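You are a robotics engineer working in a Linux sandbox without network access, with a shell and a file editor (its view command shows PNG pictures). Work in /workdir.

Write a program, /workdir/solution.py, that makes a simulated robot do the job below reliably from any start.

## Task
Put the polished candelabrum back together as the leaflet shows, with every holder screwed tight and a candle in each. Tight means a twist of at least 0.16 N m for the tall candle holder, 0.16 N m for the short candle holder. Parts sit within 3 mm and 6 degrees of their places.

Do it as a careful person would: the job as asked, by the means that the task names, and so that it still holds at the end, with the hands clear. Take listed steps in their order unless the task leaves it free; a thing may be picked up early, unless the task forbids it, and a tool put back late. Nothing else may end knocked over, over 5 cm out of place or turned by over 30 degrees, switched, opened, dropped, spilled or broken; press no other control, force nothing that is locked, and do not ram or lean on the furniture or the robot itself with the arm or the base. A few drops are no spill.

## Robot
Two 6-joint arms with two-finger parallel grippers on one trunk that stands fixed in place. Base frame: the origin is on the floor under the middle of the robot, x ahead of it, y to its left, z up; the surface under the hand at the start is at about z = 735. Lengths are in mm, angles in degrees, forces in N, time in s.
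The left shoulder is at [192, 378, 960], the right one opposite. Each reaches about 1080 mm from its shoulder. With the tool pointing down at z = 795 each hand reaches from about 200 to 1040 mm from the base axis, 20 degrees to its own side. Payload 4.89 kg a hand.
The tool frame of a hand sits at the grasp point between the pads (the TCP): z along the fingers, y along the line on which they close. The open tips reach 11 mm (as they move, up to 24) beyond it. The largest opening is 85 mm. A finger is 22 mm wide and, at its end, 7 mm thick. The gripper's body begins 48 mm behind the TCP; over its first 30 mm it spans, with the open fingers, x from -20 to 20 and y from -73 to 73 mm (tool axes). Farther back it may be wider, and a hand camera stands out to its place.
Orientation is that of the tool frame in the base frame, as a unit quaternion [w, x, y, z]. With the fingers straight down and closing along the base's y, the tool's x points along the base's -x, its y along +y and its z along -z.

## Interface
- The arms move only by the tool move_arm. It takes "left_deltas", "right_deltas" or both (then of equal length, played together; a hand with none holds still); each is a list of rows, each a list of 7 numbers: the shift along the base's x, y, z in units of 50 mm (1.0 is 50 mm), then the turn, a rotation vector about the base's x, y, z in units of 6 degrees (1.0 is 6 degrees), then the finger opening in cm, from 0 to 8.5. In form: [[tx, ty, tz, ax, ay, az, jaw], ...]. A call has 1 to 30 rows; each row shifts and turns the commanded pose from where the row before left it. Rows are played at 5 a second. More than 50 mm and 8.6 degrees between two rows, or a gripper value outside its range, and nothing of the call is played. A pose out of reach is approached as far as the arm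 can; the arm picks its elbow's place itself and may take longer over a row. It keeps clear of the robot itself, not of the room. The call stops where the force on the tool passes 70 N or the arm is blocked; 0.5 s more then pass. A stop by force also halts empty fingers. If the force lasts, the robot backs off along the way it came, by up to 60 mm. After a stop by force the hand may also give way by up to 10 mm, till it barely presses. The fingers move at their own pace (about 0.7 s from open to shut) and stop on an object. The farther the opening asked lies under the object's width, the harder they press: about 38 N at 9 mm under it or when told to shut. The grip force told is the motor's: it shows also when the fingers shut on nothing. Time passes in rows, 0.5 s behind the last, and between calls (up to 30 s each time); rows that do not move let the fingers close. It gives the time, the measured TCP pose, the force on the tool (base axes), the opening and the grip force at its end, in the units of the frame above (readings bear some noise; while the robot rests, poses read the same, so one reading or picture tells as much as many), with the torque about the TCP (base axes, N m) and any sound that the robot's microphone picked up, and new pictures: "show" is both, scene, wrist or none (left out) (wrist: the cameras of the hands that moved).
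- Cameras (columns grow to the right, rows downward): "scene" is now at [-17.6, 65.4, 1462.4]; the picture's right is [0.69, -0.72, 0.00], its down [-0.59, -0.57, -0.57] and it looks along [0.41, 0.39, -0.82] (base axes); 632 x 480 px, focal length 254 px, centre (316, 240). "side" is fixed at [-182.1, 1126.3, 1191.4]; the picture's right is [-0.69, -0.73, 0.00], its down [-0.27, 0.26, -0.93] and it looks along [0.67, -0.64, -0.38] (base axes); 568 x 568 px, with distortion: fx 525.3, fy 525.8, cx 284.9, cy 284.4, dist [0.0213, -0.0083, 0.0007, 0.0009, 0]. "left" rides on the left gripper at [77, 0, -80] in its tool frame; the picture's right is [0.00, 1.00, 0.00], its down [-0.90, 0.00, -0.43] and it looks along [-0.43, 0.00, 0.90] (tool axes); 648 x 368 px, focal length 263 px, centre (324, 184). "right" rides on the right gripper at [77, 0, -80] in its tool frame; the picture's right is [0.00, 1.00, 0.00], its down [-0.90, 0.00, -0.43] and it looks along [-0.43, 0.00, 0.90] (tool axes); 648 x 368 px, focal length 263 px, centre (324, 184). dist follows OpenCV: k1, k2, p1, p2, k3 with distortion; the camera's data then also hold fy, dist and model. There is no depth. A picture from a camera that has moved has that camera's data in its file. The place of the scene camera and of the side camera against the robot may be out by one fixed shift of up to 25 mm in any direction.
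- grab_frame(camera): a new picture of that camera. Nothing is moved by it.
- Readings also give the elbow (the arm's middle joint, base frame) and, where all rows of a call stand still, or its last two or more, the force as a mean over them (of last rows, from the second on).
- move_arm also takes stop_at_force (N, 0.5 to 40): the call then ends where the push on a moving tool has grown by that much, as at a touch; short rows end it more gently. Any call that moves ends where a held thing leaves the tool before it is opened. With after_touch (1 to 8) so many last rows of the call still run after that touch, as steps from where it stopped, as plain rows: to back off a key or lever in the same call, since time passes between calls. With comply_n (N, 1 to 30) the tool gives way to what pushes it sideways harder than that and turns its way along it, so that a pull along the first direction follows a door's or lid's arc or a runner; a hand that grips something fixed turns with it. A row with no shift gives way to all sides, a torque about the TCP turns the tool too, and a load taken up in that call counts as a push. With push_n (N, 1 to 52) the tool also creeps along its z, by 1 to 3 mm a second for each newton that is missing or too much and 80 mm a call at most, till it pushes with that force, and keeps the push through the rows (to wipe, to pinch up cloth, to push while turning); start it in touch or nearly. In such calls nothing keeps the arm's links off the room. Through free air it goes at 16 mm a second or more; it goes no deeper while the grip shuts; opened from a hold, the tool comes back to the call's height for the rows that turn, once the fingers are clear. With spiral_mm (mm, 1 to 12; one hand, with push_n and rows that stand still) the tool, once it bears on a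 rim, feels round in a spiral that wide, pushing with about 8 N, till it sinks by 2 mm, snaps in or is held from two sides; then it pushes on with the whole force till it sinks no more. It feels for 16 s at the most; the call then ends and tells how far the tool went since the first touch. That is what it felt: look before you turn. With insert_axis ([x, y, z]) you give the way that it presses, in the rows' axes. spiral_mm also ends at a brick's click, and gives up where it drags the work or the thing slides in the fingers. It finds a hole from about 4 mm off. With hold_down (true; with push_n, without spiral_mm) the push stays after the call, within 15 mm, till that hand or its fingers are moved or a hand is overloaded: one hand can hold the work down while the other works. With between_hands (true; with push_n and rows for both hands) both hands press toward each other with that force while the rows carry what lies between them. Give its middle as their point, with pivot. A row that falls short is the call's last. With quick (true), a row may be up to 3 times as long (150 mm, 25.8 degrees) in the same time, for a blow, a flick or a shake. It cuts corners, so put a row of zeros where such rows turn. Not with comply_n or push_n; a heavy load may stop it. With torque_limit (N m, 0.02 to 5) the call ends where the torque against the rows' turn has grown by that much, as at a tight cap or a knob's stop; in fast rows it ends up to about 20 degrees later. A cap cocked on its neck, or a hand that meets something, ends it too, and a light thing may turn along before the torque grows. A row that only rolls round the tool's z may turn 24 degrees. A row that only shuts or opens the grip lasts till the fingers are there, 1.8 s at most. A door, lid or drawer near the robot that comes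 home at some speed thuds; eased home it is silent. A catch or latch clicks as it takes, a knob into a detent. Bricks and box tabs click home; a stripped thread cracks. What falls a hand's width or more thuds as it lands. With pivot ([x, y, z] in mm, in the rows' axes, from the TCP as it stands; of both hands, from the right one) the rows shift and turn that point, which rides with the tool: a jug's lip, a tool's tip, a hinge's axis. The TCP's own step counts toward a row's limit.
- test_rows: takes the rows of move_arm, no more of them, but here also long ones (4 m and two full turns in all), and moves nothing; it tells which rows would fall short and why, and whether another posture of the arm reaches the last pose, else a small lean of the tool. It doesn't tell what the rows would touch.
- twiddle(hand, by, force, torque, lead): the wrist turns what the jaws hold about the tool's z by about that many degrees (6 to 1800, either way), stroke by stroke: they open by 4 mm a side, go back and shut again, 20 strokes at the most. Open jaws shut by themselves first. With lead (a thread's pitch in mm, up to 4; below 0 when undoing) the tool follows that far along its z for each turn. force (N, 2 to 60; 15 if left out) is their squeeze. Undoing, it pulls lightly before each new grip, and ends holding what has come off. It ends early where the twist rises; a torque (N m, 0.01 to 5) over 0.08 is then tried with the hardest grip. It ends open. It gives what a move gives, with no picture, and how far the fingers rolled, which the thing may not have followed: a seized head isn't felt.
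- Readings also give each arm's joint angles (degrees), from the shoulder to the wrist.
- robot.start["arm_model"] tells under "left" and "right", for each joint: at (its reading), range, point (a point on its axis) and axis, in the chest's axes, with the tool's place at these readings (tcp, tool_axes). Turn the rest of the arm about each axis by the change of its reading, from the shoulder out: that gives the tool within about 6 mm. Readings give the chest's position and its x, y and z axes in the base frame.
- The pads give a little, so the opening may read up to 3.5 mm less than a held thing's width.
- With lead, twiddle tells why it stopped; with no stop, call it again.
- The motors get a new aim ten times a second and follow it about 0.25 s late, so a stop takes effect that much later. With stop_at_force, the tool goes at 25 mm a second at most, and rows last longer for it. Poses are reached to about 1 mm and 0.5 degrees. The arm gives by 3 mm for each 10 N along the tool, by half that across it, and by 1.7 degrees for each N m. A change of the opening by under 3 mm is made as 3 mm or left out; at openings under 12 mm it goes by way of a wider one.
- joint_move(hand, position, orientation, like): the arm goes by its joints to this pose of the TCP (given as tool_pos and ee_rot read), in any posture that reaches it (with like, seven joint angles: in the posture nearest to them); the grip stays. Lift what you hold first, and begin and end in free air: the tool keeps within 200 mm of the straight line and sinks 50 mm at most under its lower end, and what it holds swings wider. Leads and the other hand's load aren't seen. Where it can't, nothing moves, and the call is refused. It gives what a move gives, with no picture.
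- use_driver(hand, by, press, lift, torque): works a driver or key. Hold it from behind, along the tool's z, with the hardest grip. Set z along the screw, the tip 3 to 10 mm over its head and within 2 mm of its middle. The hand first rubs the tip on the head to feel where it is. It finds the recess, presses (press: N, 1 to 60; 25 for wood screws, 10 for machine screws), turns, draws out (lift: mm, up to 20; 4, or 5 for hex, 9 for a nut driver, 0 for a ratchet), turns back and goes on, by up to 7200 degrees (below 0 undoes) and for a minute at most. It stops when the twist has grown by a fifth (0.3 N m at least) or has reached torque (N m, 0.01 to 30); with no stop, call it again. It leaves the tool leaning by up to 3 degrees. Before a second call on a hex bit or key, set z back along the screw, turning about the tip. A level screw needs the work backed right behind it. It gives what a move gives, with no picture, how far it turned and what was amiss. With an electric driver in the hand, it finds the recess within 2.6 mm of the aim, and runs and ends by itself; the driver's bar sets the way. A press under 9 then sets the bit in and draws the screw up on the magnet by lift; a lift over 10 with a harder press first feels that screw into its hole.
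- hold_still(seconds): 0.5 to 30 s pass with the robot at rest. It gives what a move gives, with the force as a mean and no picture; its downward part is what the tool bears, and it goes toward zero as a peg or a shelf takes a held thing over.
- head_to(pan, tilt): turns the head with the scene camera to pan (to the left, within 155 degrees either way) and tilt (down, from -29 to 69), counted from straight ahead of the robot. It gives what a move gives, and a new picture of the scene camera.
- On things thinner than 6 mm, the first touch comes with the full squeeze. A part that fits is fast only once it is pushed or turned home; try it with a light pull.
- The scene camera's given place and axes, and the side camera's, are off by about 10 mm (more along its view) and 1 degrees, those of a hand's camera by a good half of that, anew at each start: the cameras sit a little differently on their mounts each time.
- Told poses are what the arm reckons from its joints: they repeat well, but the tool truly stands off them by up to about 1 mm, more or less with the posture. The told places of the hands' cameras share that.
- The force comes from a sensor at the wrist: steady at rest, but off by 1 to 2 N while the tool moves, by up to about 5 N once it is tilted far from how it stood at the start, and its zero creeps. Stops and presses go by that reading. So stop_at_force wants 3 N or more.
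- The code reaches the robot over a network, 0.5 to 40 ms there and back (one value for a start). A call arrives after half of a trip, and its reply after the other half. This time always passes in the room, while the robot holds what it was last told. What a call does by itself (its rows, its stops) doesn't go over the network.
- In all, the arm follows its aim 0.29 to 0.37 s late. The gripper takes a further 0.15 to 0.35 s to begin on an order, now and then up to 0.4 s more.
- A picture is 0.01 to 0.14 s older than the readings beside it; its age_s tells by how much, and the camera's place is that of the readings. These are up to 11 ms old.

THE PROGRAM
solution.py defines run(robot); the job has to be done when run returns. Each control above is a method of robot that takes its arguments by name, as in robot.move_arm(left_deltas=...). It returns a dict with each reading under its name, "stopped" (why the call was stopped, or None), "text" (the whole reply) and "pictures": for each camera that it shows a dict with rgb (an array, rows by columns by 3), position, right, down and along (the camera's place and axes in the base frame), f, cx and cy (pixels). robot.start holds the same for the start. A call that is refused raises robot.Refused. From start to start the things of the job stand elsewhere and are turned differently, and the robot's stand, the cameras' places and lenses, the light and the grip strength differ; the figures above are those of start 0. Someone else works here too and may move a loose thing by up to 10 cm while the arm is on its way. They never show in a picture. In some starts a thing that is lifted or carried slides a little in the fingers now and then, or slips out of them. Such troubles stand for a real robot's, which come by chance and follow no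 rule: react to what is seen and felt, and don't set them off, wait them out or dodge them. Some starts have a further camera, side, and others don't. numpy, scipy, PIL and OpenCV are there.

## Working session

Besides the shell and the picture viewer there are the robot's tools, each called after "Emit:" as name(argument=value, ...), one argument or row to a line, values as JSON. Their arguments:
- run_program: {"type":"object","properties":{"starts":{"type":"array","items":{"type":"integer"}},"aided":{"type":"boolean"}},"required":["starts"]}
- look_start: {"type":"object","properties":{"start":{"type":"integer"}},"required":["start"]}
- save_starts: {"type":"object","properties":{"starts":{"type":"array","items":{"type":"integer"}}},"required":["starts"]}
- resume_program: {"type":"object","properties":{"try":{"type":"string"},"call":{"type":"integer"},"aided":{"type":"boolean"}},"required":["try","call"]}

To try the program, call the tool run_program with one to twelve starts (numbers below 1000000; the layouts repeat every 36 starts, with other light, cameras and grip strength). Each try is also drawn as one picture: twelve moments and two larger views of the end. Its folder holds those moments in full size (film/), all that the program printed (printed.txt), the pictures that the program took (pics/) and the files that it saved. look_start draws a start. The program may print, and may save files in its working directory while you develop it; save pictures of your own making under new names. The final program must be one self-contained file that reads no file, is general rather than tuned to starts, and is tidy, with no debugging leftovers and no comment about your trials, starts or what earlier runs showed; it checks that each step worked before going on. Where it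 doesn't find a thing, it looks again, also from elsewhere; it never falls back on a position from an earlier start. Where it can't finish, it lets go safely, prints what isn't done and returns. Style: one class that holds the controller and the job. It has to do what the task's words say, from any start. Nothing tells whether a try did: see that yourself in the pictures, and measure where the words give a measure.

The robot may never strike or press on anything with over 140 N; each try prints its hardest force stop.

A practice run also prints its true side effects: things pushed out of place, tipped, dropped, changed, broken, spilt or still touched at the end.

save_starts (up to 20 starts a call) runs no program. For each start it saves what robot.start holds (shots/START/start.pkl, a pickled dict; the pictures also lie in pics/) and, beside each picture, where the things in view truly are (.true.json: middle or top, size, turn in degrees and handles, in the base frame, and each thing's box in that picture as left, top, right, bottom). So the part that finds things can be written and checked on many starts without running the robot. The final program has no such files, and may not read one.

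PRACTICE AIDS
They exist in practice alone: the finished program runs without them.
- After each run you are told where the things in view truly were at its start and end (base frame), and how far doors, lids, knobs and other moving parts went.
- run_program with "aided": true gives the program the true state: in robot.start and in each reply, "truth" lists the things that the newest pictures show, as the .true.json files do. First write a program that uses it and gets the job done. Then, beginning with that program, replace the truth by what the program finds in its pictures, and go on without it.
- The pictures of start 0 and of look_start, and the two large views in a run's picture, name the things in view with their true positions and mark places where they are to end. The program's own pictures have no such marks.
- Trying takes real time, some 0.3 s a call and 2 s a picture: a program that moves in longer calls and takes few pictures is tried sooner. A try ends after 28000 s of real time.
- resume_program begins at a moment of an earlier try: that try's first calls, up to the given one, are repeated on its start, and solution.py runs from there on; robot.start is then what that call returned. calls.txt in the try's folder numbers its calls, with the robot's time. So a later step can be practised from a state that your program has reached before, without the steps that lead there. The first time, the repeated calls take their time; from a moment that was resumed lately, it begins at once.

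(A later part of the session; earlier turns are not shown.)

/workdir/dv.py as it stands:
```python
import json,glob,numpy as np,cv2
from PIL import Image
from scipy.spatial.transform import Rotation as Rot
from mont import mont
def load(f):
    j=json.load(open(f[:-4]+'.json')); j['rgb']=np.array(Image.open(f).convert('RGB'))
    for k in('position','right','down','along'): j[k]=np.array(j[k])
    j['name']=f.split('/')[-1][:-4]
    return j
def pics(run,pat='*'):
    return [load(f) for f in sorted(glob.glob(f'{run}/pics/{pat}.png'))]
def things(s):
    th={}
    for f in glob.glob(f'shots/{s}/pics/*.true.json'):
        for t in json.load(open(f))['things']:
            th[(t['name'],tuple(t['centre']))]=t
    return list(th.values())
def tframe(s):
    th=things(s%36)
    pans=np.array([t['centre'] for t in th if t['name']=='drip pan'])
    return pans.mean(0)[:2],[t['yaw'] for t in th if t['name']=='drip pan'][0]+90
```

```bash
cd /workdir; cat src/00_head.py src/10_motion.py
```

```text
"""Reassembles the candelabrum: column, collar, branch, tall holder, pans, short holders, candles.

Units are mm, degrees and N, in the robot's base frame. A hand pose is (x, y, z, yaw, tilt):
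the jaws always close along a level line, and a positive tilt lowers the camera's side.
"""
import functools
import itertools
from types import SimpleNamespace

import cv2
import numpy as np
from scipy.optimize import least_squares
from scipy.sparse.csgraph import dijkstra
from scipy.spatial.transform import Rotation

HANDS = ("left", "right")
UP = np.array([0.0, 0.0, 1.0])

# The hand camera in the tool frame: its place, and its right, down and along as columns.
CAMERA_AT = np.array([77.0, 0.0, -80.0])
CAMERA_AXES = np.array([[0.0, -0.9026, -0.4305], [1.0, 0.0, 0.0], [0.0, -0.4305, 0.9026]])

# The table and the felt mat on it. Mat axes: x away from the robot, y to the left.
TABLE_Z = 735.0
TABLE_FRONT = -200.0
MAT_Z = 743.0
MAT_HALF = np.array([160.0, 400.0])
LEAFLET_HALF = np.array([10.0, 227.0, 160.0])
LEAFLET_LEAN = 30.0
RACK_MARGIN = np.array([20.0, 20.0, 20.0])
PEG_HEIGHT = 10.0
SETTLING = 25.0

# Each kind of part, in heights above its own foot: how many there are; the tilts at which it can
# rest on a table; the sharp rims on its top and its outline, as (radius, height); the cylinders
# that enclose it, as (radius, bottom, top); and where it is gripped, as (width, height).
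CUP = [(14.5, -22), (14.5, -3), (15.8, -2.8), (15.8, 0), (11.6, 0), (11.2, -18), (0, -18)]
KINDS = {
    "base": SimpleNamespace(
        count=1, tilts=(0,), rims=[], grip=None,
        outline=[(53, 6), (50, 10), (36, 17), (24, 24), (15, 30), (5, 30), (5, 126), (2.5, 130), (2.5, 141), (0, 141)],
        body=[(50, 6, 14), (38, 14, 22), (24, 22, 30), (5.5, 30, 130), (2.5, 130, 141)]),
    "branch": SimpleNamespace(
        count=1, tilts=(0,), rims=[(13.8, 41)], grip=(34.5, 24.5),
        outline=[(5, 16), (14, 16), (14, 41), (5, 41)], body=[(14, 16, 41)]),
    "pan": SimpleNamespace(
        count=4, tilts=(0, 180), rims=[(24.9, 10)], grip=(49.7, 9.0),
        outline=[(3.5, 0), (11, 0), (20, 4), (25, 9), (25, 10), (23.5, 10), (19, 5), (11, 1.5), (3.5, 1.5)],
        body=[(25, 0, 10)]),
    "column": SimpleNamespace(
        count=1, tilts=(0, 81, 180), rims=[(13.1, 58), (6.2, 58)], grip=(40.0, 41.0),
        outline=[(6.2, 0), (14.5, 0), (14.5, 1), (12.5, 7), (17.5, 25), (21, 40), (21, 45), (13.1, 58), (6.2, 58)],
        body=[(16, 0, 20), (21, 20, 49), (18, 49, 54), (15.5, 54, 56), (13.5, 56, 58)]),
    "tall holder": SimpleNamespace(
        count=1, tilts=(0, 82, 180), rims=[(15.9, 52), (11.6, 52)], grip=(30.5, 41.0),
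        outline=[(2.5, 0), (10, 0), (10, 2.5), (7.3, 4.5), (7.3, 22)] + [(r, 52 + z) for r, z in CUP],
        body=[(10, 0, 25), (16, 25, 52)]),
    "short holder": SimpleNamespace(
        count=4, tilts=(0, 87, 180), rims=[(15.9, 38), (11.6, 38)], grip=(30.5, 27.0),
        outline=[(2.5, 0), (10.5, 0), (10.5, 2.5), (7.3, 7)] + [(r, 38 + z) for r, z in CUP],
        body=[(11, 0, 11), (16, 11, 38)]),
    "collar": SimpleNamespace(
        count=1, tilts=(0, 90), rims=[(12.7, 20), (6.2, 20)], grip=(34.3, 10.0),
        outline=[(6.2, 0), (12.7, 0), (15.5, 4), (17.3, 10), (15.5, 16), (12.7, 19.2), (12.7, 20), (6.2, 20)],
        body=[(17.3, 0, 16), (15, 16, 18), (13, 18, 20)]),
    "candle": SimpleNamespace(
        count=5, tilts=(0, 90), rims=[], grip=(20.9, 58.0),
        outline=[(0, 0), (10.5, 0), (10.5, 86), (7, 95), (0, 100)], body=[(10.5, 0, 100)]),
}
SMALL_KINDS = ["column", "tall holder", "short holder", "collar"]
BASE_HALF = 57.5
ARM_CURVE = [(13, 23.5), (28, 26), (40, 23), (55, 12), (68, 4), (78, 2.5), (88, 6), (93, 15), (93, 22)]
ARM_END = [(4.5, 21), (11.3, 34), (11.3, 35.5), (2.6, 35.5), (2.6, 47.5), (0, 47.5)]
ARM_BODY = [((13, 25), (38, 25), 6), ((38, 25), (70, 2), 6.5), ((68, 4), (95, 6), 7.5),
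            ((93, 8), (93, 35.5), 11.3), ((93, 35.5), (93, 48), 2.6)]
ARM_REACH = 93.0
DISC = (11.3, 35.5)

# The places of the leaflet, in its order: the kind of part, the arm (None for the middle), the
# height of the part's foot there, and the height of the rod, stud or cup that it has to pass first.
PLACES = [SimpleNamespace(kind=kind, arm=arm, z=MAT_Z + z, entry=MAT_Z + entry) for kind, arms, z, entry in (
    ("column", [None], 30.0, 141.0), ("collar", [None], 88.0, 141.0), ("branch", [None], 92.0, 141.0),
    ("tall holder", [None], 132.0, 141.0), ("pan", range(4), 128.0, 140.0), ("short holder", range(4), 131.0, 140.0),
    ("candle", range(4), 147.0, 169.0), ("candle", [None], 162.0, 184.0)) for arm in arms]
THREAD = 4.0
TIGHT = 0.16

# Handling: the hand's tilts for standing and for lying parts, how far the finger tips may reach past
# the gripping place, and the ways that the hand goes around a grip.
TILTS = (0.0, 15.0, -15.0, 30.0, -30.0, 45.0, -45.0)
LYING_TILTS = (0.0, 15.0, -15.0, 30.0, -30.0, 38.0, 45.0, -45.0, -53.0, -60.0)
BITES = {12.0: 0.0, 8.5: 8.0, 6.0: 25.0, 3.5: 70.0}
SQUEEZE = 10.0
RELEASE = 14.0
BACK_OFF = 65.0
LIFT = 70.0
HOVER = 25.0
SEATED = 3.5
SPREAD = 175.0


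class CandelabrumJob:
    def __init__(self, robot):
        self.robot = robot
        self.reading = dict(robot.start)
        self.jaw = {hand: min(85.0, self.reading[f"{hand}_grip_width"]) for hand in HANDS}
        self.arms = {hand: self.measure_arm(hand) for hand in HANDS}
        self.mount = {hand: np.zeros(6) for hand in HANDS}
        self.cast = dict.fromkeys(HANDS + ("scene",), (0.0, 0.0))
        self.held = dict.fromkeys(HANDS)
        self.ordered = dict.fromkeys(HANDS)
        self.calibrated = []
        self.shapes = {kind: self.shape(kind) for kind in KINDS}
        self.mat = None
        self.leaflet = None
        self.rack = None
        self.pegs = []
        self.parts = []
        self.lost = False

    # ------------------------------------------------------------------ geometry

    @staticmethod
    def wrap(angle):
        return (angle + 180.0) % 360.0 - 180.0

    @staticmethod
    def heading(angle):
        return np.array([np.cos(np.radians(angle)), np.sin(np.radians(angle)), 0.0])

    @staticmethod
    def bearing(vector):
        return float(np.degrees(np.arctan2(vector[1], vector[0])))

    @staticmethod
    def spin(angle):
        return Rotation.from_euler("z", angle, degrees=True).as_matrix()

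    @staticmethod
    def tool_axes(pose):
        """The tool's x, y and z as columns, for one pose or an array of them."""
        yaw, tilt = np.radians(pose[..., 3]), np.radians(pose[..., 4])
        c, s, ct, st = np.cos(yaw), np.sin(yaw), np.cos(tilt), np.sin(tilt)
        columns = [(-c * ct, -s * ct, -st), (-s, c, 0 * c), (c * st, s * st, -ct)]
        return np.stack([np.stack(column, -1) for column in columns], -1)

    @staticmethod
    def axes_along(axis):
        """Some right-handed axes whose third is the given one."""
        side = np.cross(axis, UP if abs(axis[2]) < 0.9 else [0.0, -1.0, 0.0])
        side /= np.linalg.norm(side)
        return np.stack([side, np.cross(axis, side), axis], 1)

    def on_mat(self, x, y, z=MAT_Z):
        return self.mat.centre + self.spin(self.mat.yaw) @ [x, y, z]

    def in_mat_axes(self, points):
        return (points - self.mat.centre) @ self.spin(self.mat.yaw)

    # ------------------------------------------------------------------ kinematics

    def measure_arm(self, hand):
        """Link lengths, bending senses and joint zeros, taken from the robot's arm model."""
        model = self.reading["arm_model"][hand]
        chest = np.array(self.reading["chest position"])
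        point, axis = np.array(model["point"]) + chest, np.array(model["axis"])
        tcp, axes = np.array(model["tcp"]) + chest, np.array(model["tool_axes"]).T
        across = axis[1]
        wrist = point[5] + axis[5] * ((point[6] - point[5]) @ axis[5])
        upper, fore = np.cross(across, point[3] - point[1]), np.cross(across, point[4] - point[3])
        used = [0, 1, 3, 4, 5, 6]
        arm = SimpleNamespace(
            root=point[0], tool=np.linalg.norm(tcp - wrist), knuckle=(wrist - point[5]) @ axis[5],
            upper=np.linalg.norm(upper), fore=np.linalg.norm(fore),
            offsets=(np.array([point[1], point[4], wrist]) - point[0]) @ across,
            side=np.sign(np.cross(wrist - point[0], across)[2]),
            bend=np.sign(np.cross(upper, fore) @ across),
            flip=np.sign(np.cross(across, axes[:, 2]) @ axis[5]),
            senses=np.sign([axis[0][2], 1, axis[3] @ across, axis[4] @ across, 1, axis[6] @ axes[:, 2]]),
            limits=np.array(model["range"])[used], zeros=np.zeros(6))
        arm.zeros = np.array(model["at"])[used] - self.posture(arm, tcp[None], axes[None]).joints[0]
        return arm

    def posture(self, arm, tcp, axes):
        """Joint angles and joint places that bring the tool to the given places and axes."""
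        def angle(a, b, about):
            return np.degrees(np.arctan2((np.cross(a, b) * about).sum(-1), (a * b).sum(-1)))

        along = axes[:, :, 2]
        wrist = tcp - arm.tool * along
        out = wrist - arm.root
        lateral = arm.offsets[2] / np.maximum(np.hypot(out[:, 0], out[:, 1]), 1.0)
        swing = np.arctan2(out[:, 1], out[:, 0]) + arm.side * np.arccos(np.clip(lateral, -1, 1))
        across = np.stack([np.cos(swing), np.sin(swing), 0 * swing], 1)
        pitch = arm.flip * np.cross(across, along)
        pitch /= np.maximum(np.linalg.norm(pitch, axis=1, keepdims=True), 1e-9)
        span = out - arm.knuckle * pitch - arm.offsets[2] * across
        length = np.linalg.norm(span, axis=1, keepdims=True)
        share = (arm.upper ** 2 - arm.fore ** 2 + length ** 2) / (2 * length)
        rise = np.sqrt(np.maximum(arm.upper ** 2 - share ** 2, 0.0))
        upper = (share * span - arm.bend * rise * np.cross(across, span)) / length
        fore = span - upper
        joints = arm.zeros + arm.senses * np.stack([
            np.degrees(swing), angle(UP, upper, across), angle(upper, fore, across),
            angle(fore, pitch, across), angle(across, along, pitch), angle(pitch, axes[:, :, 0], along)], 1)
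        middle = arm.limits.mean(1)
        joints = middle + self.wrap(joints - middle)
        slack = np.minimum(joints - arm.limits[:, 0], arm.limits[:, 1] - joints)
        slack[:, 2] = np.minimum(slack[:, 2], joints[:, 2] - 7.0)
        slack[:, 4] = np.minimum(joints[:, 4], 180.0 - joints[:, 4]) - 15.0
        slack[np.abs(lateral) > 0.8] = -1.0
        outer, inner = arm.offsets[0] * across, arm.offsets[1] * across
        chain = [arm.root + outer, arm.root + upper + outer, arm.root + upper + inner,
                 arm.root + span + inner, wrist - arm.knuckle * pitch, wrist]
        return SimpleNamespace(joints=joints, slack=slack, chain=np.stack(chain, 1))

    def posture_at(self, hand, poses):
        return self.posture(self.arms[hand], poses[:, :3], self.tool_axes(poses))

    # ------------------------------------------------------------------ clearance

    @staticmethod
    def tip_reach(opening):
        """How far the finger tips stand beyond the TCP at this opening."""
        return np.sqrt(57.0 ** 2 - (opening / 2 - 5.5) ** 2) - 32.5

    def hand_balls(self, opening):
        """The hand as balls (x, y, z, radius) in the tool frame."""
        tip, half = self.tip_reach(opening), opening / 2
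        balls = [(x, side * (half + y), tip - back, radius) for side in (-1, 1)
                 for xs, y, back, radius in (((-9, 0, 9), 2, 2, 2), ((-9, 0, 9), 5.5, 2, 2),
                                             ((-7, 7), 7, 11, 6.5), ((-7, 7), 7, 21, 6.5),
                                             ((-7, 7), 7, 31, 6.5), ((-8, 8), 10, 44, 10),
                                             ((-8, 8), 25, 48, 11)) for x in xs]
        balls += [(0, side * y, z, radius) for side in (-1, 1) for y, z, radius in (
            (min(half + 22, 60), -50, 21), (57, -78, 22), (18, -70, 24), (25, -95, 28))]
        balls += [(81, -10, -100, 21), (81, 10, -100, 21), (55, 0, -118, 14),
                  (-43, -18, -100, 22), (-43, 18, -100, 22)]
        balls += [(0, 0, z, 46) for z in (-125, -160, -200)]
        return np.array(balls, float)

    @staticmethod
    def link_balls(chain):
        """The arm's links as balls along the chain of its joints."""
        balls = []
        for link, (count, radius) in enumerate(((6, 66), (2, 66), (7, 50), (3, 56), (3, 54))):
            share = np.linspace(0, 1, count)[None, :, None]
            centres = chain[:, link, None] * (1 - share) + chain[:, link + 1, None] * share
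            balls.append(np.concatenate([centres, np.full(centres.shape[:2] + (1,), radius)], 2))
        return np.concatenate(balls, 1)

    def box(self, centre, yaw, half, lean=0.0):
        axes = self.spin(yaw) @ Rotation.from_euler("y", lean, degrees=True).as_matrix()
        return SimpleNamespace(centre=np.array(centre, float), axes=axes, half=np.array(half, float), round=False)

    def rod(self, start, end, radius):
        length = np.linalg.norm(end - start)
        return SimpleNamespace(centre=(start + end) / 2, axes=self.axes_along((end - start) / length),
                               half=np.array([radius, radius, length / 2]), round=True)

    @staticmethod
    def distance(solids, balls):
        """The gap between each ball and the solid nearest to it."""
        flat = balls.reshape(-1, 4)
        gap = np.full(len(flat), 60.0)
        for solid in solids:
            reach = np.abs(solid.axes) @ solid.half + 60.0
            near = np.flatnonzero((np.abs(flat[:, :3] - solid.centre) < reach + flat[:, 3:]).all(1))
            local = np.abs((flat[near, :3] - solid.centre) @ solid.axes)
            if solid.round:
                local[:, 0], local[:, 1] = np.hypot(local[:, 0], local[:, 1]), -1e3
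            local -= solid.half
            signed = np.linalg.norm(np.maximum(local, 0), axis=1) + np.minimum(local.max(1), 0)
            gap[near] = np.minimum(gap[near], signed - flat[near, 3])
        return gap.reshape(balls.shape[:-1])

    def part_solids(self, part):
        def at(*place):
            return part.foot + part.axes @ place

        solids = [self.rod(at(0, 0, low), at(0, 0, high), radius) for radius, low, high in KINDS[part.kind].body]
        if part.kind == "base":
            solids.append(self.box(at(0, 0, 3), part.yaw, (BASE_HALF, BASE_HALF, 3)))
        if part.kind == "branch":
            for x, y, _ in map(self.heading, (0, 90, 180, 270)):
                solids += [self.rod(at(r0 * x, r0 * y, z0), at(r1 * x, r1 * y, z1), radius)
                           for (r0, z0), (r1, z1), radius in ARM_BODY]
        return solids

    def mat_solid(self):
        return self.box(self.on_mat(0, 0, TABLE_Z), self.mat.yaw, (*MAT_HALF, MAT_Z - TABLE_Z))

    def table_top(self):
        return [self.box(self.on_mat(100, 0, TABLE_Z - 35), self.mat.yaw, (310, 620, 35)), self.mat_solid()]

    def things(self, without=None):
        """All that stands on the table; before the survey, the room that it may take."""
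        things = [self.leaflet or self.box(self.on_mat(330, 0, TABLE_Z + 130), self.mat.yaw, (20, 450, 160), LEAFLET_LEAN)]
        if not self.parts:
            things += [self.box(self.on_mat(0, 0, TABLE_Z), self.mat.yaw, (260, 450, 70)),
                       self.box(self.on_mat(0, -150, TABLE_Z), self.mat.yaw, (160, 250, 150))]
        things += self.pegs + ([self.rack] if self.rack else [])
        return things + [solid for part in self.parts if part is not without for solid in self.part_solids(part)]

    def arm_solids(self, hand, pose):
        chain = self.posture_at(hand, pose[None]).chain[0]
        return [self.rod(a, b, 72) for a, b in zip(chain, chain[1:])] + [
            self.rod(chain[0] - 72 * UP, chain[0] + 72 * UP, 68), self.rod(chain[-1], pose[:3], 120)]

    def solids(self, hand):
        """All that a hand has to keep clear of on its way: table, things, the wall behind and the other arm."""
        wall, other = self.box(self.on_mat(530, 0), self.mat.yaw, (50, 1500, 900)), self.other(hand)
        return self.table_top() + self.things() + [wall] + self.arm_solids(other, self.pose(other))

    def load_balls(self, hand):
        grip = self.held[hand]
        return grip and np.column_stack([grip.hull, np.full(len(grip.hull), 2.0)])

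    def own_body(self):
        """The robot's stand, head post and shoulders."""
        return [self.box((0, 0, 740), 0, (140, 570, 62)), self.box((-60, 0, 1170), 0, (90, 70, 370))] + [
            self.rod(arm.root - 160 * UP, arm.root + 70 * UP, 72) for arm in self.arms.values()]

    def clearance(self, hand, poses, opening, solids, load=None, slack=10.0, steady=0.0):
        """For each pose, the least gap between arm, hand or load and anything else; -99 out of reach.

        The joints keep slack degrees from their ends. The shoulder, which can't stray, gets steady mm of credit.
        """
        posture = self.posture_at(hand, poses)
        reachable = posture.slack.min(1) > slack
        gaps = np.full(len(poses), -99.0)
        if not reachable.any():
            return gaps
        local = self.hand_balls(opening)
        local[:, 3] += np.where(local[:, 3] > 12, 4.0, 0.0)
        if load is not None:
            local = np.vstack([local, load])
        poses = poses[reachable]
        balls = np.repeat(local[None], len(poses), 0)
        balls[..., :3] = poses[:, None, :3] + local[:, :3] @ self.tool_axes(poses).transpose(0, 2, 1)
        links = self.link_balls(posture.chain[reachable])
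        links[:, 0, 3] -= steady
        body = self.own_body()
        gaps[reachable] = np.min([
            self.distance(solids + body, balls).min(1), self.distance(solids, links).min(1),
            self.distance(body, links[:, -6:]).min(1),
            self.gap_to_upper_arm(posture.chain[reachable], balls)], 0)
        return gaps

    @staticmethod
    def gap_to_upper_arm(chain, balls):
        start, step = chain[:, None, 0], (chain[:, 1] - chain[:, 0])[:, None]
        share = np.clip(((balls[..., :3] - start) * step).sum(-1) / (step * step).sum(-1), 0, 1)
        apart = np.linalg.norm(balls[..., :3] - start - share[..., None] * step, axis=-1)
        return (apart - balls[..., 3]).min(1) - 66.0

    # ------------------------------------------------------------------ moving

    @staticmethod
    def other(hand):
        return HANDS[1 - HANDS.index(hand)]

    def command(self, control, **arguments):
        reply = getattr(self.robot, control)(**arguments)
        self.reading.update(reply)
        return reply

    def measured_axes(self, hand):
        w, x, y, z = self.reading[f"{hand}_ee_rot"]
        return Rotation.from_quat([x, y, z, w]).as_matrix()

    def pose(self, hand):
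        axes = self.measured_axes(hand)
        yaw = self.bearing(axes[:, 1]) - 90.0
        tilt = np.degrees(np.arctan2(axes[:, 2] @ self.heading(yaw), -axes[2, 2]))
        return np.array([*self.reading[f"{hand}_tool_pos"], self.wrap(yaw), tilt])

    @staticmethod
    def raised(pose, by):
        return pose + [0, 0, by, 0, 0]

    def polar(self, hand, poses):
        """Poses as an arm meets them: swing and distance from its shoulder, height, yaw against the swing, tilt."""
        arm = self.arms[hand]
        out = poses[:, :2] - arm.root[:2]
        swing = np.degrees(np.arctan2(out[:, 1], out[:, 0]))
        roll = -arm.senses[5] * self.posture_at(hand, poses).joints[:, 5]
        return np.column_stack([swing, np.hypot(*out.T), poses[:, 2], roll + self.wrap(poses[:, 3] - swing - roll), poses[:, 4]])

    def unpolar(self, hand, polar):
        swing, distance, z, yaw, tilt = polar.T
        x, y, _ = self.arms[hand].root
        return np.column_stack([x + distance * np.cos(np.radians(swing)), y + distance * np.sin(np.radians(swing)),
                                z, yaw + swing, tilt])

    @staticmethod
    def steps(a, b, step):
        """How many rows of at most step mm and 7.5 degrees lead from one polar pose to another."""
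        swing, distance, z, yaw, tilt = np.moveaxis(b - a, -1, 0)
        arc = np.radians(swing) * np.maximum(a[..., 1], b[..., 1])
        return np.maximum(np.sqrt(arc ** 2 + distance ** 2 + z ** 2) / step, np.hypot(yaw + swing, tilt) / 7.5)

    @staticmethod
    def between(a, b, steps):
        """The poses of a leg, without its start, in about so many steps; it begins and ends gently."""
        count = max(1, int(np.ceil(steps)))
        weights = np.array([0.4, 0.8] + [1.0] * (count - 2) + [0.8, 0.4] if count > 1 else [1.0])
        return a + np.cumsum(weights)[:, None] / weights.sum() * (b - a)

    def play(self, hand, poses, **options):
        """Moves the hand through the poses, a row each. True unless it was stopped."""
        start, ordered = self.pose(hand)[:3], self.ordered[hand]
        if ordered is not None and np.linalg.norm(ordered - start) < 1.5:
            start += 0.75 * (ordered - start)
        axes = np.concatenate([[self.measured_axes(hand)], self.tool_axes(poses)])
        turns = Rotation.from_matrix(axes[1:] @ axes[:-1].transpose(0, 2, 1)).as_rotvec(degrees=True)
        rows = np.column_stack([np.diff(np.vstack([start, poses[:, :3]]), axis=0) / 50.0, turns / 6.0,
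                                np.full(len(turns), self.jaw[hand] / 10.0)])
        self.ordered[hand] = None
        for first in range(0, len(rows), 30):
            if self.command("move_arm", **{f"{hand}_deltas": rows[first:first + 30].tolist()}, **options)["stopped"]:
                return False
        self.ordered[hand] = poses[-1, :3]
        return True

    def slide(self, hand, pose, step=20.0, **options):
        """Moves the hand straight to a pose nearby. True unless it was stopped."""
        start = self.pose(hand)
        way = np.array([*(pose - start)[:3], self.wrap(pose[3] - start[3]), pose[4] - start[4]])
        steps = max(np.linalg.norm(way[:3]) / step, np.linalg.norm(way[3:]) / 7.5)
        return self.play(hand, self.between(start, start + way, steps), **options)

    def set_jaw(self, hand, opening):
        self.jaw[hand] = float(np.clip(opening, 0.0, 85.0))
        self.command("move_arm", **{f"{hand}_deltas": [[0.0] * 6 + [self.jaw[hand] / 10.0]]})
        return self.reading[f"{hand}_grip_width"]

    def bear_down(self, hand, rows, turn=0.0, **options):
        """Rows in which the hand pushes down on the spot, turning by so much in all."""
        self.ordered[hand] = None
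        row = [0.0] * 5 + [turn / rows / 6.0, self.jaw[hand] / 10.0]
        return self.command("move_arm", **{f"{hand}_deltas": [row] * rows}, **options)["stopped"]

    def stations(self, hand, ends):
        """Polar poses at which a route between two ends may turn: above and behind them, and scattered between."""
        moves = [(0, inward, up, 0, 0) for up in (30, 70, 120, 190, 270) for inward in (0, -60)]
        random = np.random.default_rng(0)
        scattered = ends[0] + random.uniform(size=(120, 1)) * (ends[1] - ends[0]) + random.uniform(
            (-15, -130, 0, -50, -20), (15, 130, 260, 50, 20), (120, 5)) * random.uniform(0.3, 1.5, (120, 1))
        scattered[:, 4] *= random.uniform(size=120)
        if self.held[hand]:
            places = self.in_mat_axes(self.unpolar(hand, scattered)[:, :3])
            scattered = scattered[(np.abs(places[:, :2]) < MAT_HALF).all(1)]
        return np.vstack([ends[0] + moves, ends[1] + moves, scattered])

    def route(self, hand, goal):
        """The poses of a short route to the goal that keeps the joints in range and clear of everything, or None."""
        def gaps(poses):
            return self.clearance(hand, poses, self.reading[f"{hand}_grip_width"], solids, self.load_balls(hand), 2.0, 14.0)

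        def spare(poses):
            from_ends = end_gaps - 2.0 + 0.3 * np.linalg.norm(poses[:, None, :3] - ends[:, :3], axis=2)
            return gaps(poses) - np.minimum(from_ends.min(1), 22.0)

        @functools.lru_cache(maxsize=None)
        def free(a, b):
            poses = self.unpolar(hand, np.linspace(nodes[a], nodes[b], int(self.steps(nodes[a], nodes[b], 15.0)) + 2))
            return np.abs(np.diff(self.posture_at(hand, poses).joints, axis=0)).max() < 25.0 and spare(poses[1:]).min() >= 0

        solids, ends = self.solids(hand), np.array([self.pose(hand), goal])
        end_gaps = np.maximum(gaps(ends), -5.0)
        nodes = self.polar(hand, ends)
        if end_gaps[1] < 0:
            return None
        stations = self.stations(hand, nodes)
        nodes = np.vstack([nodes, stations[spare(self.unpolar(hand, stations)) >= 0]])
        costs = self.steps(nodes[:, None], nodes, 45.0) + 3.0
        for _ in range(150):
            before = dijkstra(costs, indices=1, return_predecessors=True)[1]
            if before[0] < 0:
                break
            path = [0]
            while path[-1] != 1:
                path.append(before[path[-1]])
            blocked = next(((a, b) for a, b in zip(path, path[1:]) if not free(a, b)), None)
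            if not blocked:
                step = 30.0 if self.held[hand] else 45.0
                legs = [self.between(a, b, self.steps(a, b, step)) for a, b in zip(nodes[path], nodes[path[1:]])]
                return self.unpolar(hand, np.vstack([np.vstack([leg, leg[-1]]) for leg in legs])[:-1])
            costs[blocked] = costs[blocked[::-1]] = np.inf
        return None

    def travel(self, hand, goal):
        """Brings the hand through free air to the goal. False, with nothing moved, if there is no way."""
        poses = self.route(hand, goal)
        if poses is None:
            return False
        if not self.play(hand, poses):
            raise RuntimeError(f"the {hand} hand was stopped on its way")
        if np.linalg.norm(self.pose(hand)[:3] - goal[:3]) > 6.0:
            raise RuntimeError(f"the {hand} hand fell short")
        return True

    def rest_pose(self, hand):
        """A pose high beside the robot, where this arm leaves the table to the other."""
        root, outward = self.arms[hand].root, 1.0 if hand == "left" else -1.0
        farthest = np.clip(outward * self.bearing(self.mat.centre - root) + 75.0, 20.0, 100.0)
        swings = outward * (farthest - np.arange(0.0, 61.0, 10.0))
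        poses = self.unpolar(hand, np.array([(swing, 400.0, 1130.0, 0.0, 0.0) for swing in swings]))
        return poses[np.minimum(self.clearance(hand, poses, 85.0, self.things()), 30.0).argmax()]

    def rest(self, hand):
        goal = self.rest_pose(hand)
        if np.linalg.norm(self.pose(hand)[:3] - goal[:3]) > 20.0 and not self.travel(hand, goal):
            raise RuntimeError(f"the {hand} hand has no clear way back")
```

```bash
cd /workdir; kill -- -$(cat /tmp/bash_jobs.1000/0eab4665c4cd/pid); pkill -f kin.py; cat src/20_see.py
```

```text
    # ------------------------------------------------------------------ pictures

    def picture(self, camera):
        """A new picture, with the camera's place as told and the hand's pose beside it."""
        data = self.robot.grab_frame(camera=camera)["pictures"][camera]
        left, _, right = np.linalg.svd(np.stack([data["right"], data["down"], data["along"]], 1))
        view = SimpleNamespace(camera=camera, rgb=np.asarray(data["rgb"]), focal=float(data["f"]),
                               middle=np.array([data["cx"], data["cy"]]) - 0.5,
                               told_at=np.array(data["position"], float), told_axes=left @ right, opening=None, maps={})
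        if camera in HANDS:
            view.opening = self.reading[f"{camera}_grip_width"]
            view.tcp, view.tool = self.pose(camera)[:3], self.measured_axes(camera)
        return self.aim(view, self.mount.get(camera, np.zeros(6)))

    @staticmethod
    def aim(view, mount):
        """Corrects the camera's told place and axes for the way it sits on its mount."""
        view.at = view.told_at + view.told_axes @ mount[:3]
        view.axes = view.told_axes @ Rotation.from_rotvec(mount[3:6], degrees=True).as_matrix()
        return view

    @staticmethod
    def project(view, points):
        local = (points - view.at) @ view.axes
        return view.middle + view.focal * local[..., :2] / np.maximum(local[..., 2:], 1.0)

    @staticmethod
    def rays(view, pixels):
        flat = (pixels - view.middle) / view.focal
        rays = np.concatenate([flat, np.ones(flat.shape[:-1] + (1,))], -1) @ view.axes.T
        return rays / np.linalg.norm(rays, axis=-1, keepdims=True)

    def unproject(self, view, pixels, z):
        rays = self.rays(view, pixels)
        return view.at + rays * (z - view.at[2]) / np.minimum(rays[..., 2:], -1e-3)

    def sample(self, view, image, points, kind=cv2.INTER_LINEAR):
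        """The image's values where the points (rows by columns by 3) appear; zero outside it."""
        pixels = np.clip(self.project(view, points), -9.0, 9999.0).astype(np.float32)
        return cv2.remap(image, pixels[..., 0], pixels[..., 1], kind)

    def grid(self, centre, yaw, half, pitch):
        """A level grid of points: rows run along the heading, columns to its left."""
        x, y = (np.arange(-h, h + pitch / 2, pitch) for h in half)
        return centre + x[:, None, None] * self.heading(yaw) + y[None, :, None] * self.heading(yaw + 90.0)

    def unhidden(self, view, margin=2):
        """1 where the picture shows something other than its own hand's fingers."""
        mask = np.ones(view.rgb.shape[:2], np.uint8)
        if view.opening is not None:
            tip, half = self.tip_reach(view.opening), view.opening / 2
            blocks = (((12, -1, 14, tip + 1), (12, -1, 14, tip - 38)),
                      ((15, -2, 22, tip - 35), (18, -2, 36, tip - 46)),
                      ((18, -2, 36, tip - 44), (21, -half, 75 - half, -50)),
                      ((21, -half, 75 - half, -47), (21, -half, 75 - half, -80)))
            for side, block in itertools.product((-1, 1), blocks):
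                corners = np.array([(x, side * (half + y), z) for wide, inner, outer, z in block
                                    for x in (-wide, wide) for y in (inner, outer)])
                pixels = self.project(view, view.tcp + corners @ view.tool.T)
                cv2.fillConvexPoly(mask, cv2.convexHull(np.round(pixels).astype(np.int32)), 0)
        return cv2.erode(mask, np.ones((2 * margin + 1,) * 2, np.uint8), borderValue=0)

    def colours(self, view, blur):
        """The picture's red and blue against its green (as logarithms), and the green itself."""
        rgb = cv2.GaussianBlur(view.rgb.astype(np.float32), (0, 0), blur) + 6.0
        red, blue = (np.log(rgb[..., channel] / rgb[..., 1]) - cast
                     for channel, cast in zip((0, 2), self.cast[view.camera]))
        return red, blue, rgb[..., 1]

    def balance(self, views):
        """Learns a camera's colour cast from the bright and nearly colourless things that it sees."""
        camera, tints = views[0].camera, []
        self.cast[camera] = (0.0, 0.0)
        for view in views:
            colours = np.dstack(self.colours(view, 1.0)) * self.unhidden(view)[..., None]
            if camera in HANDS:
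                colours = self.sample(view, colours, self.grid(self.mat.centre + MAT_Z * UP, self.mat.yaw,
                                                               MAT_HALF - 40.0, 2.0), cv2.INTER_NEAREST)
            colours = colours.reshape(-1, 3)
            tints.append(colours[(colours[:, 2] > 125) & (colours[:, 2] < 235) & (np.abs(colours[:, :2]) < 0.13).all(1), :2])
        tints = np.vstack(tints)
        if len(tints) > 200:
            cast = np.median(tints, 0)
            for _ in range(3):
                cast = np.median(tints[np.argsort(np.abs(tints - cast).sum(1))[:len(tints) // 2]], 0)
            self.cast[camera] = tuple(map(float, cast))

    def feltness(self, view, blur):
        """Above about 0.25 on the wine-red felt, near zero or below on wood, metal and paper."""
        red, blue, _ = self.colours(view, blur)
        return np.minimum(red + blue, 0.3 + 5.0 * blue) * self.unhidden(view)

    # ------------------------------------------------------------------ the table

    def mosaic(self, scenes, points):
        """The mean of the views' maps at the points, nearer views counting more, and their weight."""
        total, weight = 0.0, 0.02
        for view, image in scenes:
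            values = self.sample(view, image, points)
            trust = (300.0 / np.linalg.norm(points - view.at, axis=-1)) ** 2 * (values != 0)
            total, weight = total + trust * values, weight + trust
        return (total / weight).astype(np.float32), weight

    def find_mat(self, views, middle, half, pitch, yaws):
        """The felt rectangle's middle and heading, searched for around a place."""
        scenes = [(view, np.clip((self.feltness(view, 1.2) - 0.17) / 0.1, -1.0, 1.0) * self.unhidden(view))
                  for view in views]
        middle = middle * [1, 1, 0] + MAT_Z * UP
        felt = self.mosaic(scenes, self.grid(middle, 0.0, (half, half), pitch))[0]
        if views[0].camera not in HANDS:
            felt = np.maximum(felt, -0.3)
        centre, size = (len(felt) - 1) / 2, tuple(2 * (MAT_HALF[::-1] / pitch).astype(int) + 1)
        fits = []
        for yaw in yaws:
            turned = cv2.warpAffine(felt, cv2.getRotationMatrix2D((centre, centre), -yaw, 1.0), felt.shape)
            _, score, _, (column, row) = cv2.minMaxLoc(cv2.boxFilter(turned, -1, size))
            place = middle * [1, 1, 0] + self.spin(yaw) @ [pitch * (row - centre), pitch * (column - centre), 0.0]
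            fits.append(SimpleNamespace(centre=place, score=score,
                                        yaw=yaw if place @ self.heading(yaw) > 0 else self.wrap(yaw + 180.0)))
        return max(fits, key=lambda fit: fit.score)

    def find_leaflet(self, views):
        """The leaning leaflet as a box, from the plane on which two pictures of its print agree."""
        def plane(x, turn, pitch):
            axes = self.part_axes(self.mat.yaw + turn, LEAFLET_LEAN)
            return (self.on_mat(x, 0.0, TABLE_Z) + np.arange(20.0, 290.0, pitch)[:, None, None] * axes[:, 2]
                    + np.arange(-450.0, 450.0, pitch)[None, :, None] * axes[:, 1])

        def agreement(x, turn):
            a, b = (self.sample(view, print_, plane(x, turn, 5.0)).ravel() for view, print_ in prints)
            a, b = a * (b != 0), b * (a != 0)
            return a @ b / np.sqrt((a @ a + 0.5) * (b @ b + 0.5)), x, turn

        prints, papers = [], []
        for view in views:
            red, blue, green = self.colours(view, 6.0)
            prints.append((view, np.log(self.colours(view, 2.0)[2] / green) * self.unhidden(view, 8) * (red < 0.12)))
            papers.append((view, np.where((red < 0.1) & (blue < -0.03), 1.0, -1.0) * self.unhidden(view)))
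        _, x, turn = max(agreement(x, turn) for x in np.arange(170.0, 400.0, 6.0) for turn in np.arange(-36, 37, 3.0))
        score, x, turn = max(agreement(x + dx, turn + more) for dx in np.arange(-6.0, 7.0) for more in np.arange(-3, 3.1, 0.5))
        if score < 0.3:
            return None
        points = plane(x, turn, 5.0)
        paper = self.mosaic(papers, points)[0].mean(0)
        foot = points[0, np.convolve(paper, np.ones(int((LEAFLET_HALF[1] - 15.0) * 2 / 5.0)), "same").argmax()]
        axes = self.part_axes(self.mat.yaw + turn, LEAFLET_LEAN)
        return self.box(foot + axes @ (LEAFLET_HALF * [1, 0, 1] - [0.0, 0.0, 16.0]), self.mat.yaw + turn,
                        LEAFLET_HALF, LEAFLET_LEAN)

    def felt_matches(self, views, search):
        """Pairs of pixels that show the same bit of the felt's grain in two pictures."""
        points = self.grid(self.on_mat(0.0, 0.0), self.mat.yaw, MAT_HALF + 60.0, 1.0)
        grains, usable = [], []
        for view in views:
            grey = self.sample(view, view.rgb.astype(np.float32).mean(2), points, cv2.INTER_CUBIC)
            grains.append(cv2.GaussianBlur(grey, (0, 0), 0.7) - cv2.GaussianBlur(grey, (0, 0), 3.0))
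            felt = (self.sample(view, self.feltness(view, 2.0), points) > 0.2) & (
                np.linalg.norm(points - view.at, axis=-1) < 420.0)
            usable.append(cv2.erode(felt.astype(np.uint8), np.ones((31, 31), np.uint8), borderValue=0))
        matches, wide = [], 14 + search
        for a, b in itertools.combinations(range(len(views)), 2):
            found = []
            shared = np.argwhere((usable[a] & usable[b])[wide:-wide:14, wide:-wide:14]) * 14 + wide
            for row, column in shared[::1 + len(shared) // 60]:
                fit = cv2.matchTemplate(grains[b][row - wide:row + wide + 1, column - wide:column + wide + 1],
                                        grains[a][row - 14:row + 15, column - 14:column + 15], cv2.TM_CCOEFF_NORMED)
                _, peak, _, (u, v) = cv2.minMaxLoc(fit)
                if peak > 0.45 and 0 < min(u, v) and max(u, v) < 2 * search:
                    shift = [v + self.peak_offset(*fit[v - 1:v + 2, u]) - search,
                             u + self.peak_offset(*fit[v, u - 1:u + 2]) - search, 0.0]
                    found.append([points[row, column], points[row, column] + self.spin(self.mat.yaw) @ shift])
            if len(found) >= 6:
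                found = np.array(found)
                shifts = found[:, 1] - found[:, 0]
                agreed = np.linalg.norm(shifts - np.median(shifts, 0), axis=1) < 1.5 + search / 5
                if agreed.sum() >= max(6, len(found) / 2):
                    matches.append((views[a], self.project(views[a], found[agreed, 0]),
                                    views[b], self.project(views[b], found[agreed, 1])))
        return matches

    @staticmethod
    def peak_offset(before, peak, after):
        return 0.5 * (before - after) / np.minimum(before + after - 2 * peak, -1e-9)

    def fit_mount(self, views):
        """How the camera sits on its hand, such that its pictures agree on the felt; None if unsure."""
        def misfit(mount):
            for view in views:
                self.aim(view, mount)
            apart = [(self.project(b, self.unproject(a, in_a, MAT_Z)) - in_b).ravel() for a, in_a, b, in_b in matches]
            return np.concatenate(apart + [mount / [20, 20, 20, 1.5, 1.5, 1.5]])

        mount = self.mount[views[0].camera]
        for search in (24, 4):
            matches = self.felt_matches([self.aim(view, mount) for view in views], search)
            if len(matches) < 6:
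                return None
            fit = least_squares(misfit, mount, loss="soft_l1", f_scale=0.3)
            mount = fit.x
        misfit(mount)
        self.note('mount', mount.round(2), 'pairs', len(matches), 'n', len(fit.fun) // 2, 'res', np.median(np.abs(fit.fun)).round(2))  #DEV
        return mount if np.median(np.abs(fit.fun)) < 0.6 else None

    def view_poses(self, target, distance, yaws, pitches):
        """Hand poses from which the camera looks at the target, by heading and pitch."""
        poses = np.array([[0.0, 0.0, 0.0, yaw, 64.5 - pitch] for yaw in yaws for pitch in pitches])
        poses[:, :3] = target - self.tool_axes(poses) @ (CAMERA_AT + distance * CAMERA_AXES[:, 2])
        return poses

    def look_from(self, hand, poses, costs):
        """Takes a picture from the cheapest of the poses that the hand can get to; None if there is none."""
        self.rest(self.other(hand))
        gaps = self.clearance(hand, poses, self.reading[f"{hand}_grip_width"], self.solids(hand), slack=15.0)
        roomy = [index for index in np.argsort(costs + 2.0 * np.maximum(30.0 - gaps, 0.0)) if gaps[index] > 15.0]
        return self.picture(hand) if any(self.travel(hand, poses[index]) for index in roomy[:4]) else None

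    def hands_for(self, place):
        """The hands with a calibrated camera, the one that reaches the place most easily first."""
        return sorted(self.calibrated, key=lambda hand: abs(np.linalg.norm((place - self.arms[hand].root)[:2]) - 520.0))

    def obstruction(self, poses, target):
        """For each pose, by how many mm known things reach into the camera's line to the target."""
        eyes = poses[:, None, :3] + (self.tool_axes(poses) @ CAMERA_AT)[:, None]
        line = target + np.linspace(0.2, 1.0, 14)[:, None] * (eyes - target)
        balls = np.concatenate([line, np.full(line.shape[:2] + (1,), 15.0)], 2)
        around = [solid for part in self.parts for solid in self.part_solids(part)
                  if np.linalg.norm((solid.centre - target)[:2]) > 20.0 or solid.centre[2] > target[2] + 80.0]
        return np.maximum(-self.distance(around, balls).min(1), 0.0)

    def look(self, hands, target, distance, yaw, pitch):
        """A picture of the target by the first hand that can take one, about as asked; else None."""
        for hand in hands:
            farther = (0.0, 35.0, 80.0, 140.0)
            poses = [self.view_poses(target, distance + more, yaw + np.arange(-180, 180, 15),
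                                     np.clip(pitch + np.arange(-27, 19, 9), 20, 90)) for more in farther]
            costs = [np.hypot(some[:, 3] - yaw, 3 * (64.5 - some[:, 4] - pitch)) + more for some, more in zip(poses, farther)]
            poses, costs = np.vstack(poses), np.concatenate(costs)
            view = self.look_from(hand, poses, costs + 10.0 * self.obstruction(poses, target))
            if view:
                return view
        return None

    def calibrate(self, hand):
        """Looks at the felt from several sides to learn how this hand's camera sits."""
        root = self.arms[hand].root
        spots = [self.on_mat(x, y) for x in (-70.0, 0.0) for y in (-300.0, -200.0, 180.0, 260.0)]
        spots.sort(key=lambda spot: abs(np.linalg.norm((spot - root)[:2]) - 560.0))
        views = []
        for spot in spots[:3]:
            ahead = self.bearing(spot - root)
            for x, y, distance, turn, pitch in ((0, 60, 300, -80, 64), (50, -50, 290, -20, 55), (-20, 0, 230, 0, 72),
                                                (30, 50, 290, 25, 86), (0, -60, 270, 80, 64)):
                target = spot + self.spin(self.mat.yaw) @ [x, y, 0.0]
                views += filter(None, [self.look([hand], target, distance, ahead + turn, pitch)])
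            if views:
                self.balance(views)
                mount = self.fit_mount(views)
                if mount is not None:
                    self.mount[hand] = mount
                    self.calibrated.append(hand)
                    return views
        return []

    def find_table(self):
        """The mat as the head's camera sees it, with the head turned if need be."""
        for pan in (None, 0.0, 45.0, -45.0):
            if pan is not None:
                self.command("head_to", pan=pan, tilt=50.0)
            view = self.picture("scene")
            self.balance([view])
            mat = self.find_mat([view], np.array([500.0, 0.0, 0.0]), 1100.0, 6.0, np.arange(-90.0, 90.0, 1.5))
            self.note('scene mat', mat.centre.round(), mat.yaw, round(mat.score, 2))  #DEV
            if mat.score > 0.0:
                return mat
        raise RuntimeError("the mat is not in sight")

    def overview(self, turn):
        """Pictures that cover the table from above."""
        views = []
        for x, y, pitch in ((-90, -240, 72), (170, -230, 81), (190, -60, 72), (190, 60, 90), (-90, 20, 72),
                            (-90, 290, 72), (110, 290, 72)):
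            target = self.on_mat(x, y)
            views.append(self.look(self.hands_for(target), target, 310.0, self.mat.yaw + turn, pitch))
        return list(filter(None, views))

    def survey(self):
        """Finds the mat, calibrates the hands' cameras on it, then finds the leaflet and the parts."""
        self.mat = self.find_table()
        for hand in HANDS:
            self.rest(hand)
        self.mat = self.find_table()
        views = [view for hand in HANDS for view in self.calibrate(hand)]
        if not views:
            raise RuntimeError("neither camera could be calibrated on the felt")
        views += self.overview(0.0)
        for hand in self.calibrated:
            own = [view for view in views if view.camera == hand]
            self.balance(own)
            mount = self.fit_mount(own)
            self.mount[hand] = self.mount[hand] if mount is None else mount
            for view in own:
                self.aim(view, self.mount[hand])
        self.mat = self.find_mat(views, self.mat.centre, 520.0, 1.0, self.mat.yaw + np.arange(-4.0, 4.1, 0.25))
        for turn in (25.0, 10.0):
            sides = [self.look(self.hands_for(self.on_mat(0, 220 * side)), self.on_mat(260, 130 * side, 790),
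                               400.0, self.mat.yaw - turn * side, 35.0) for side in (1, -1)]
            self.leaflet = all(sides) and self.find_leaflet(sides) or None
            if self.leaflet:
                break
        self.dev_views = views, sides  #DEV
        return views
```

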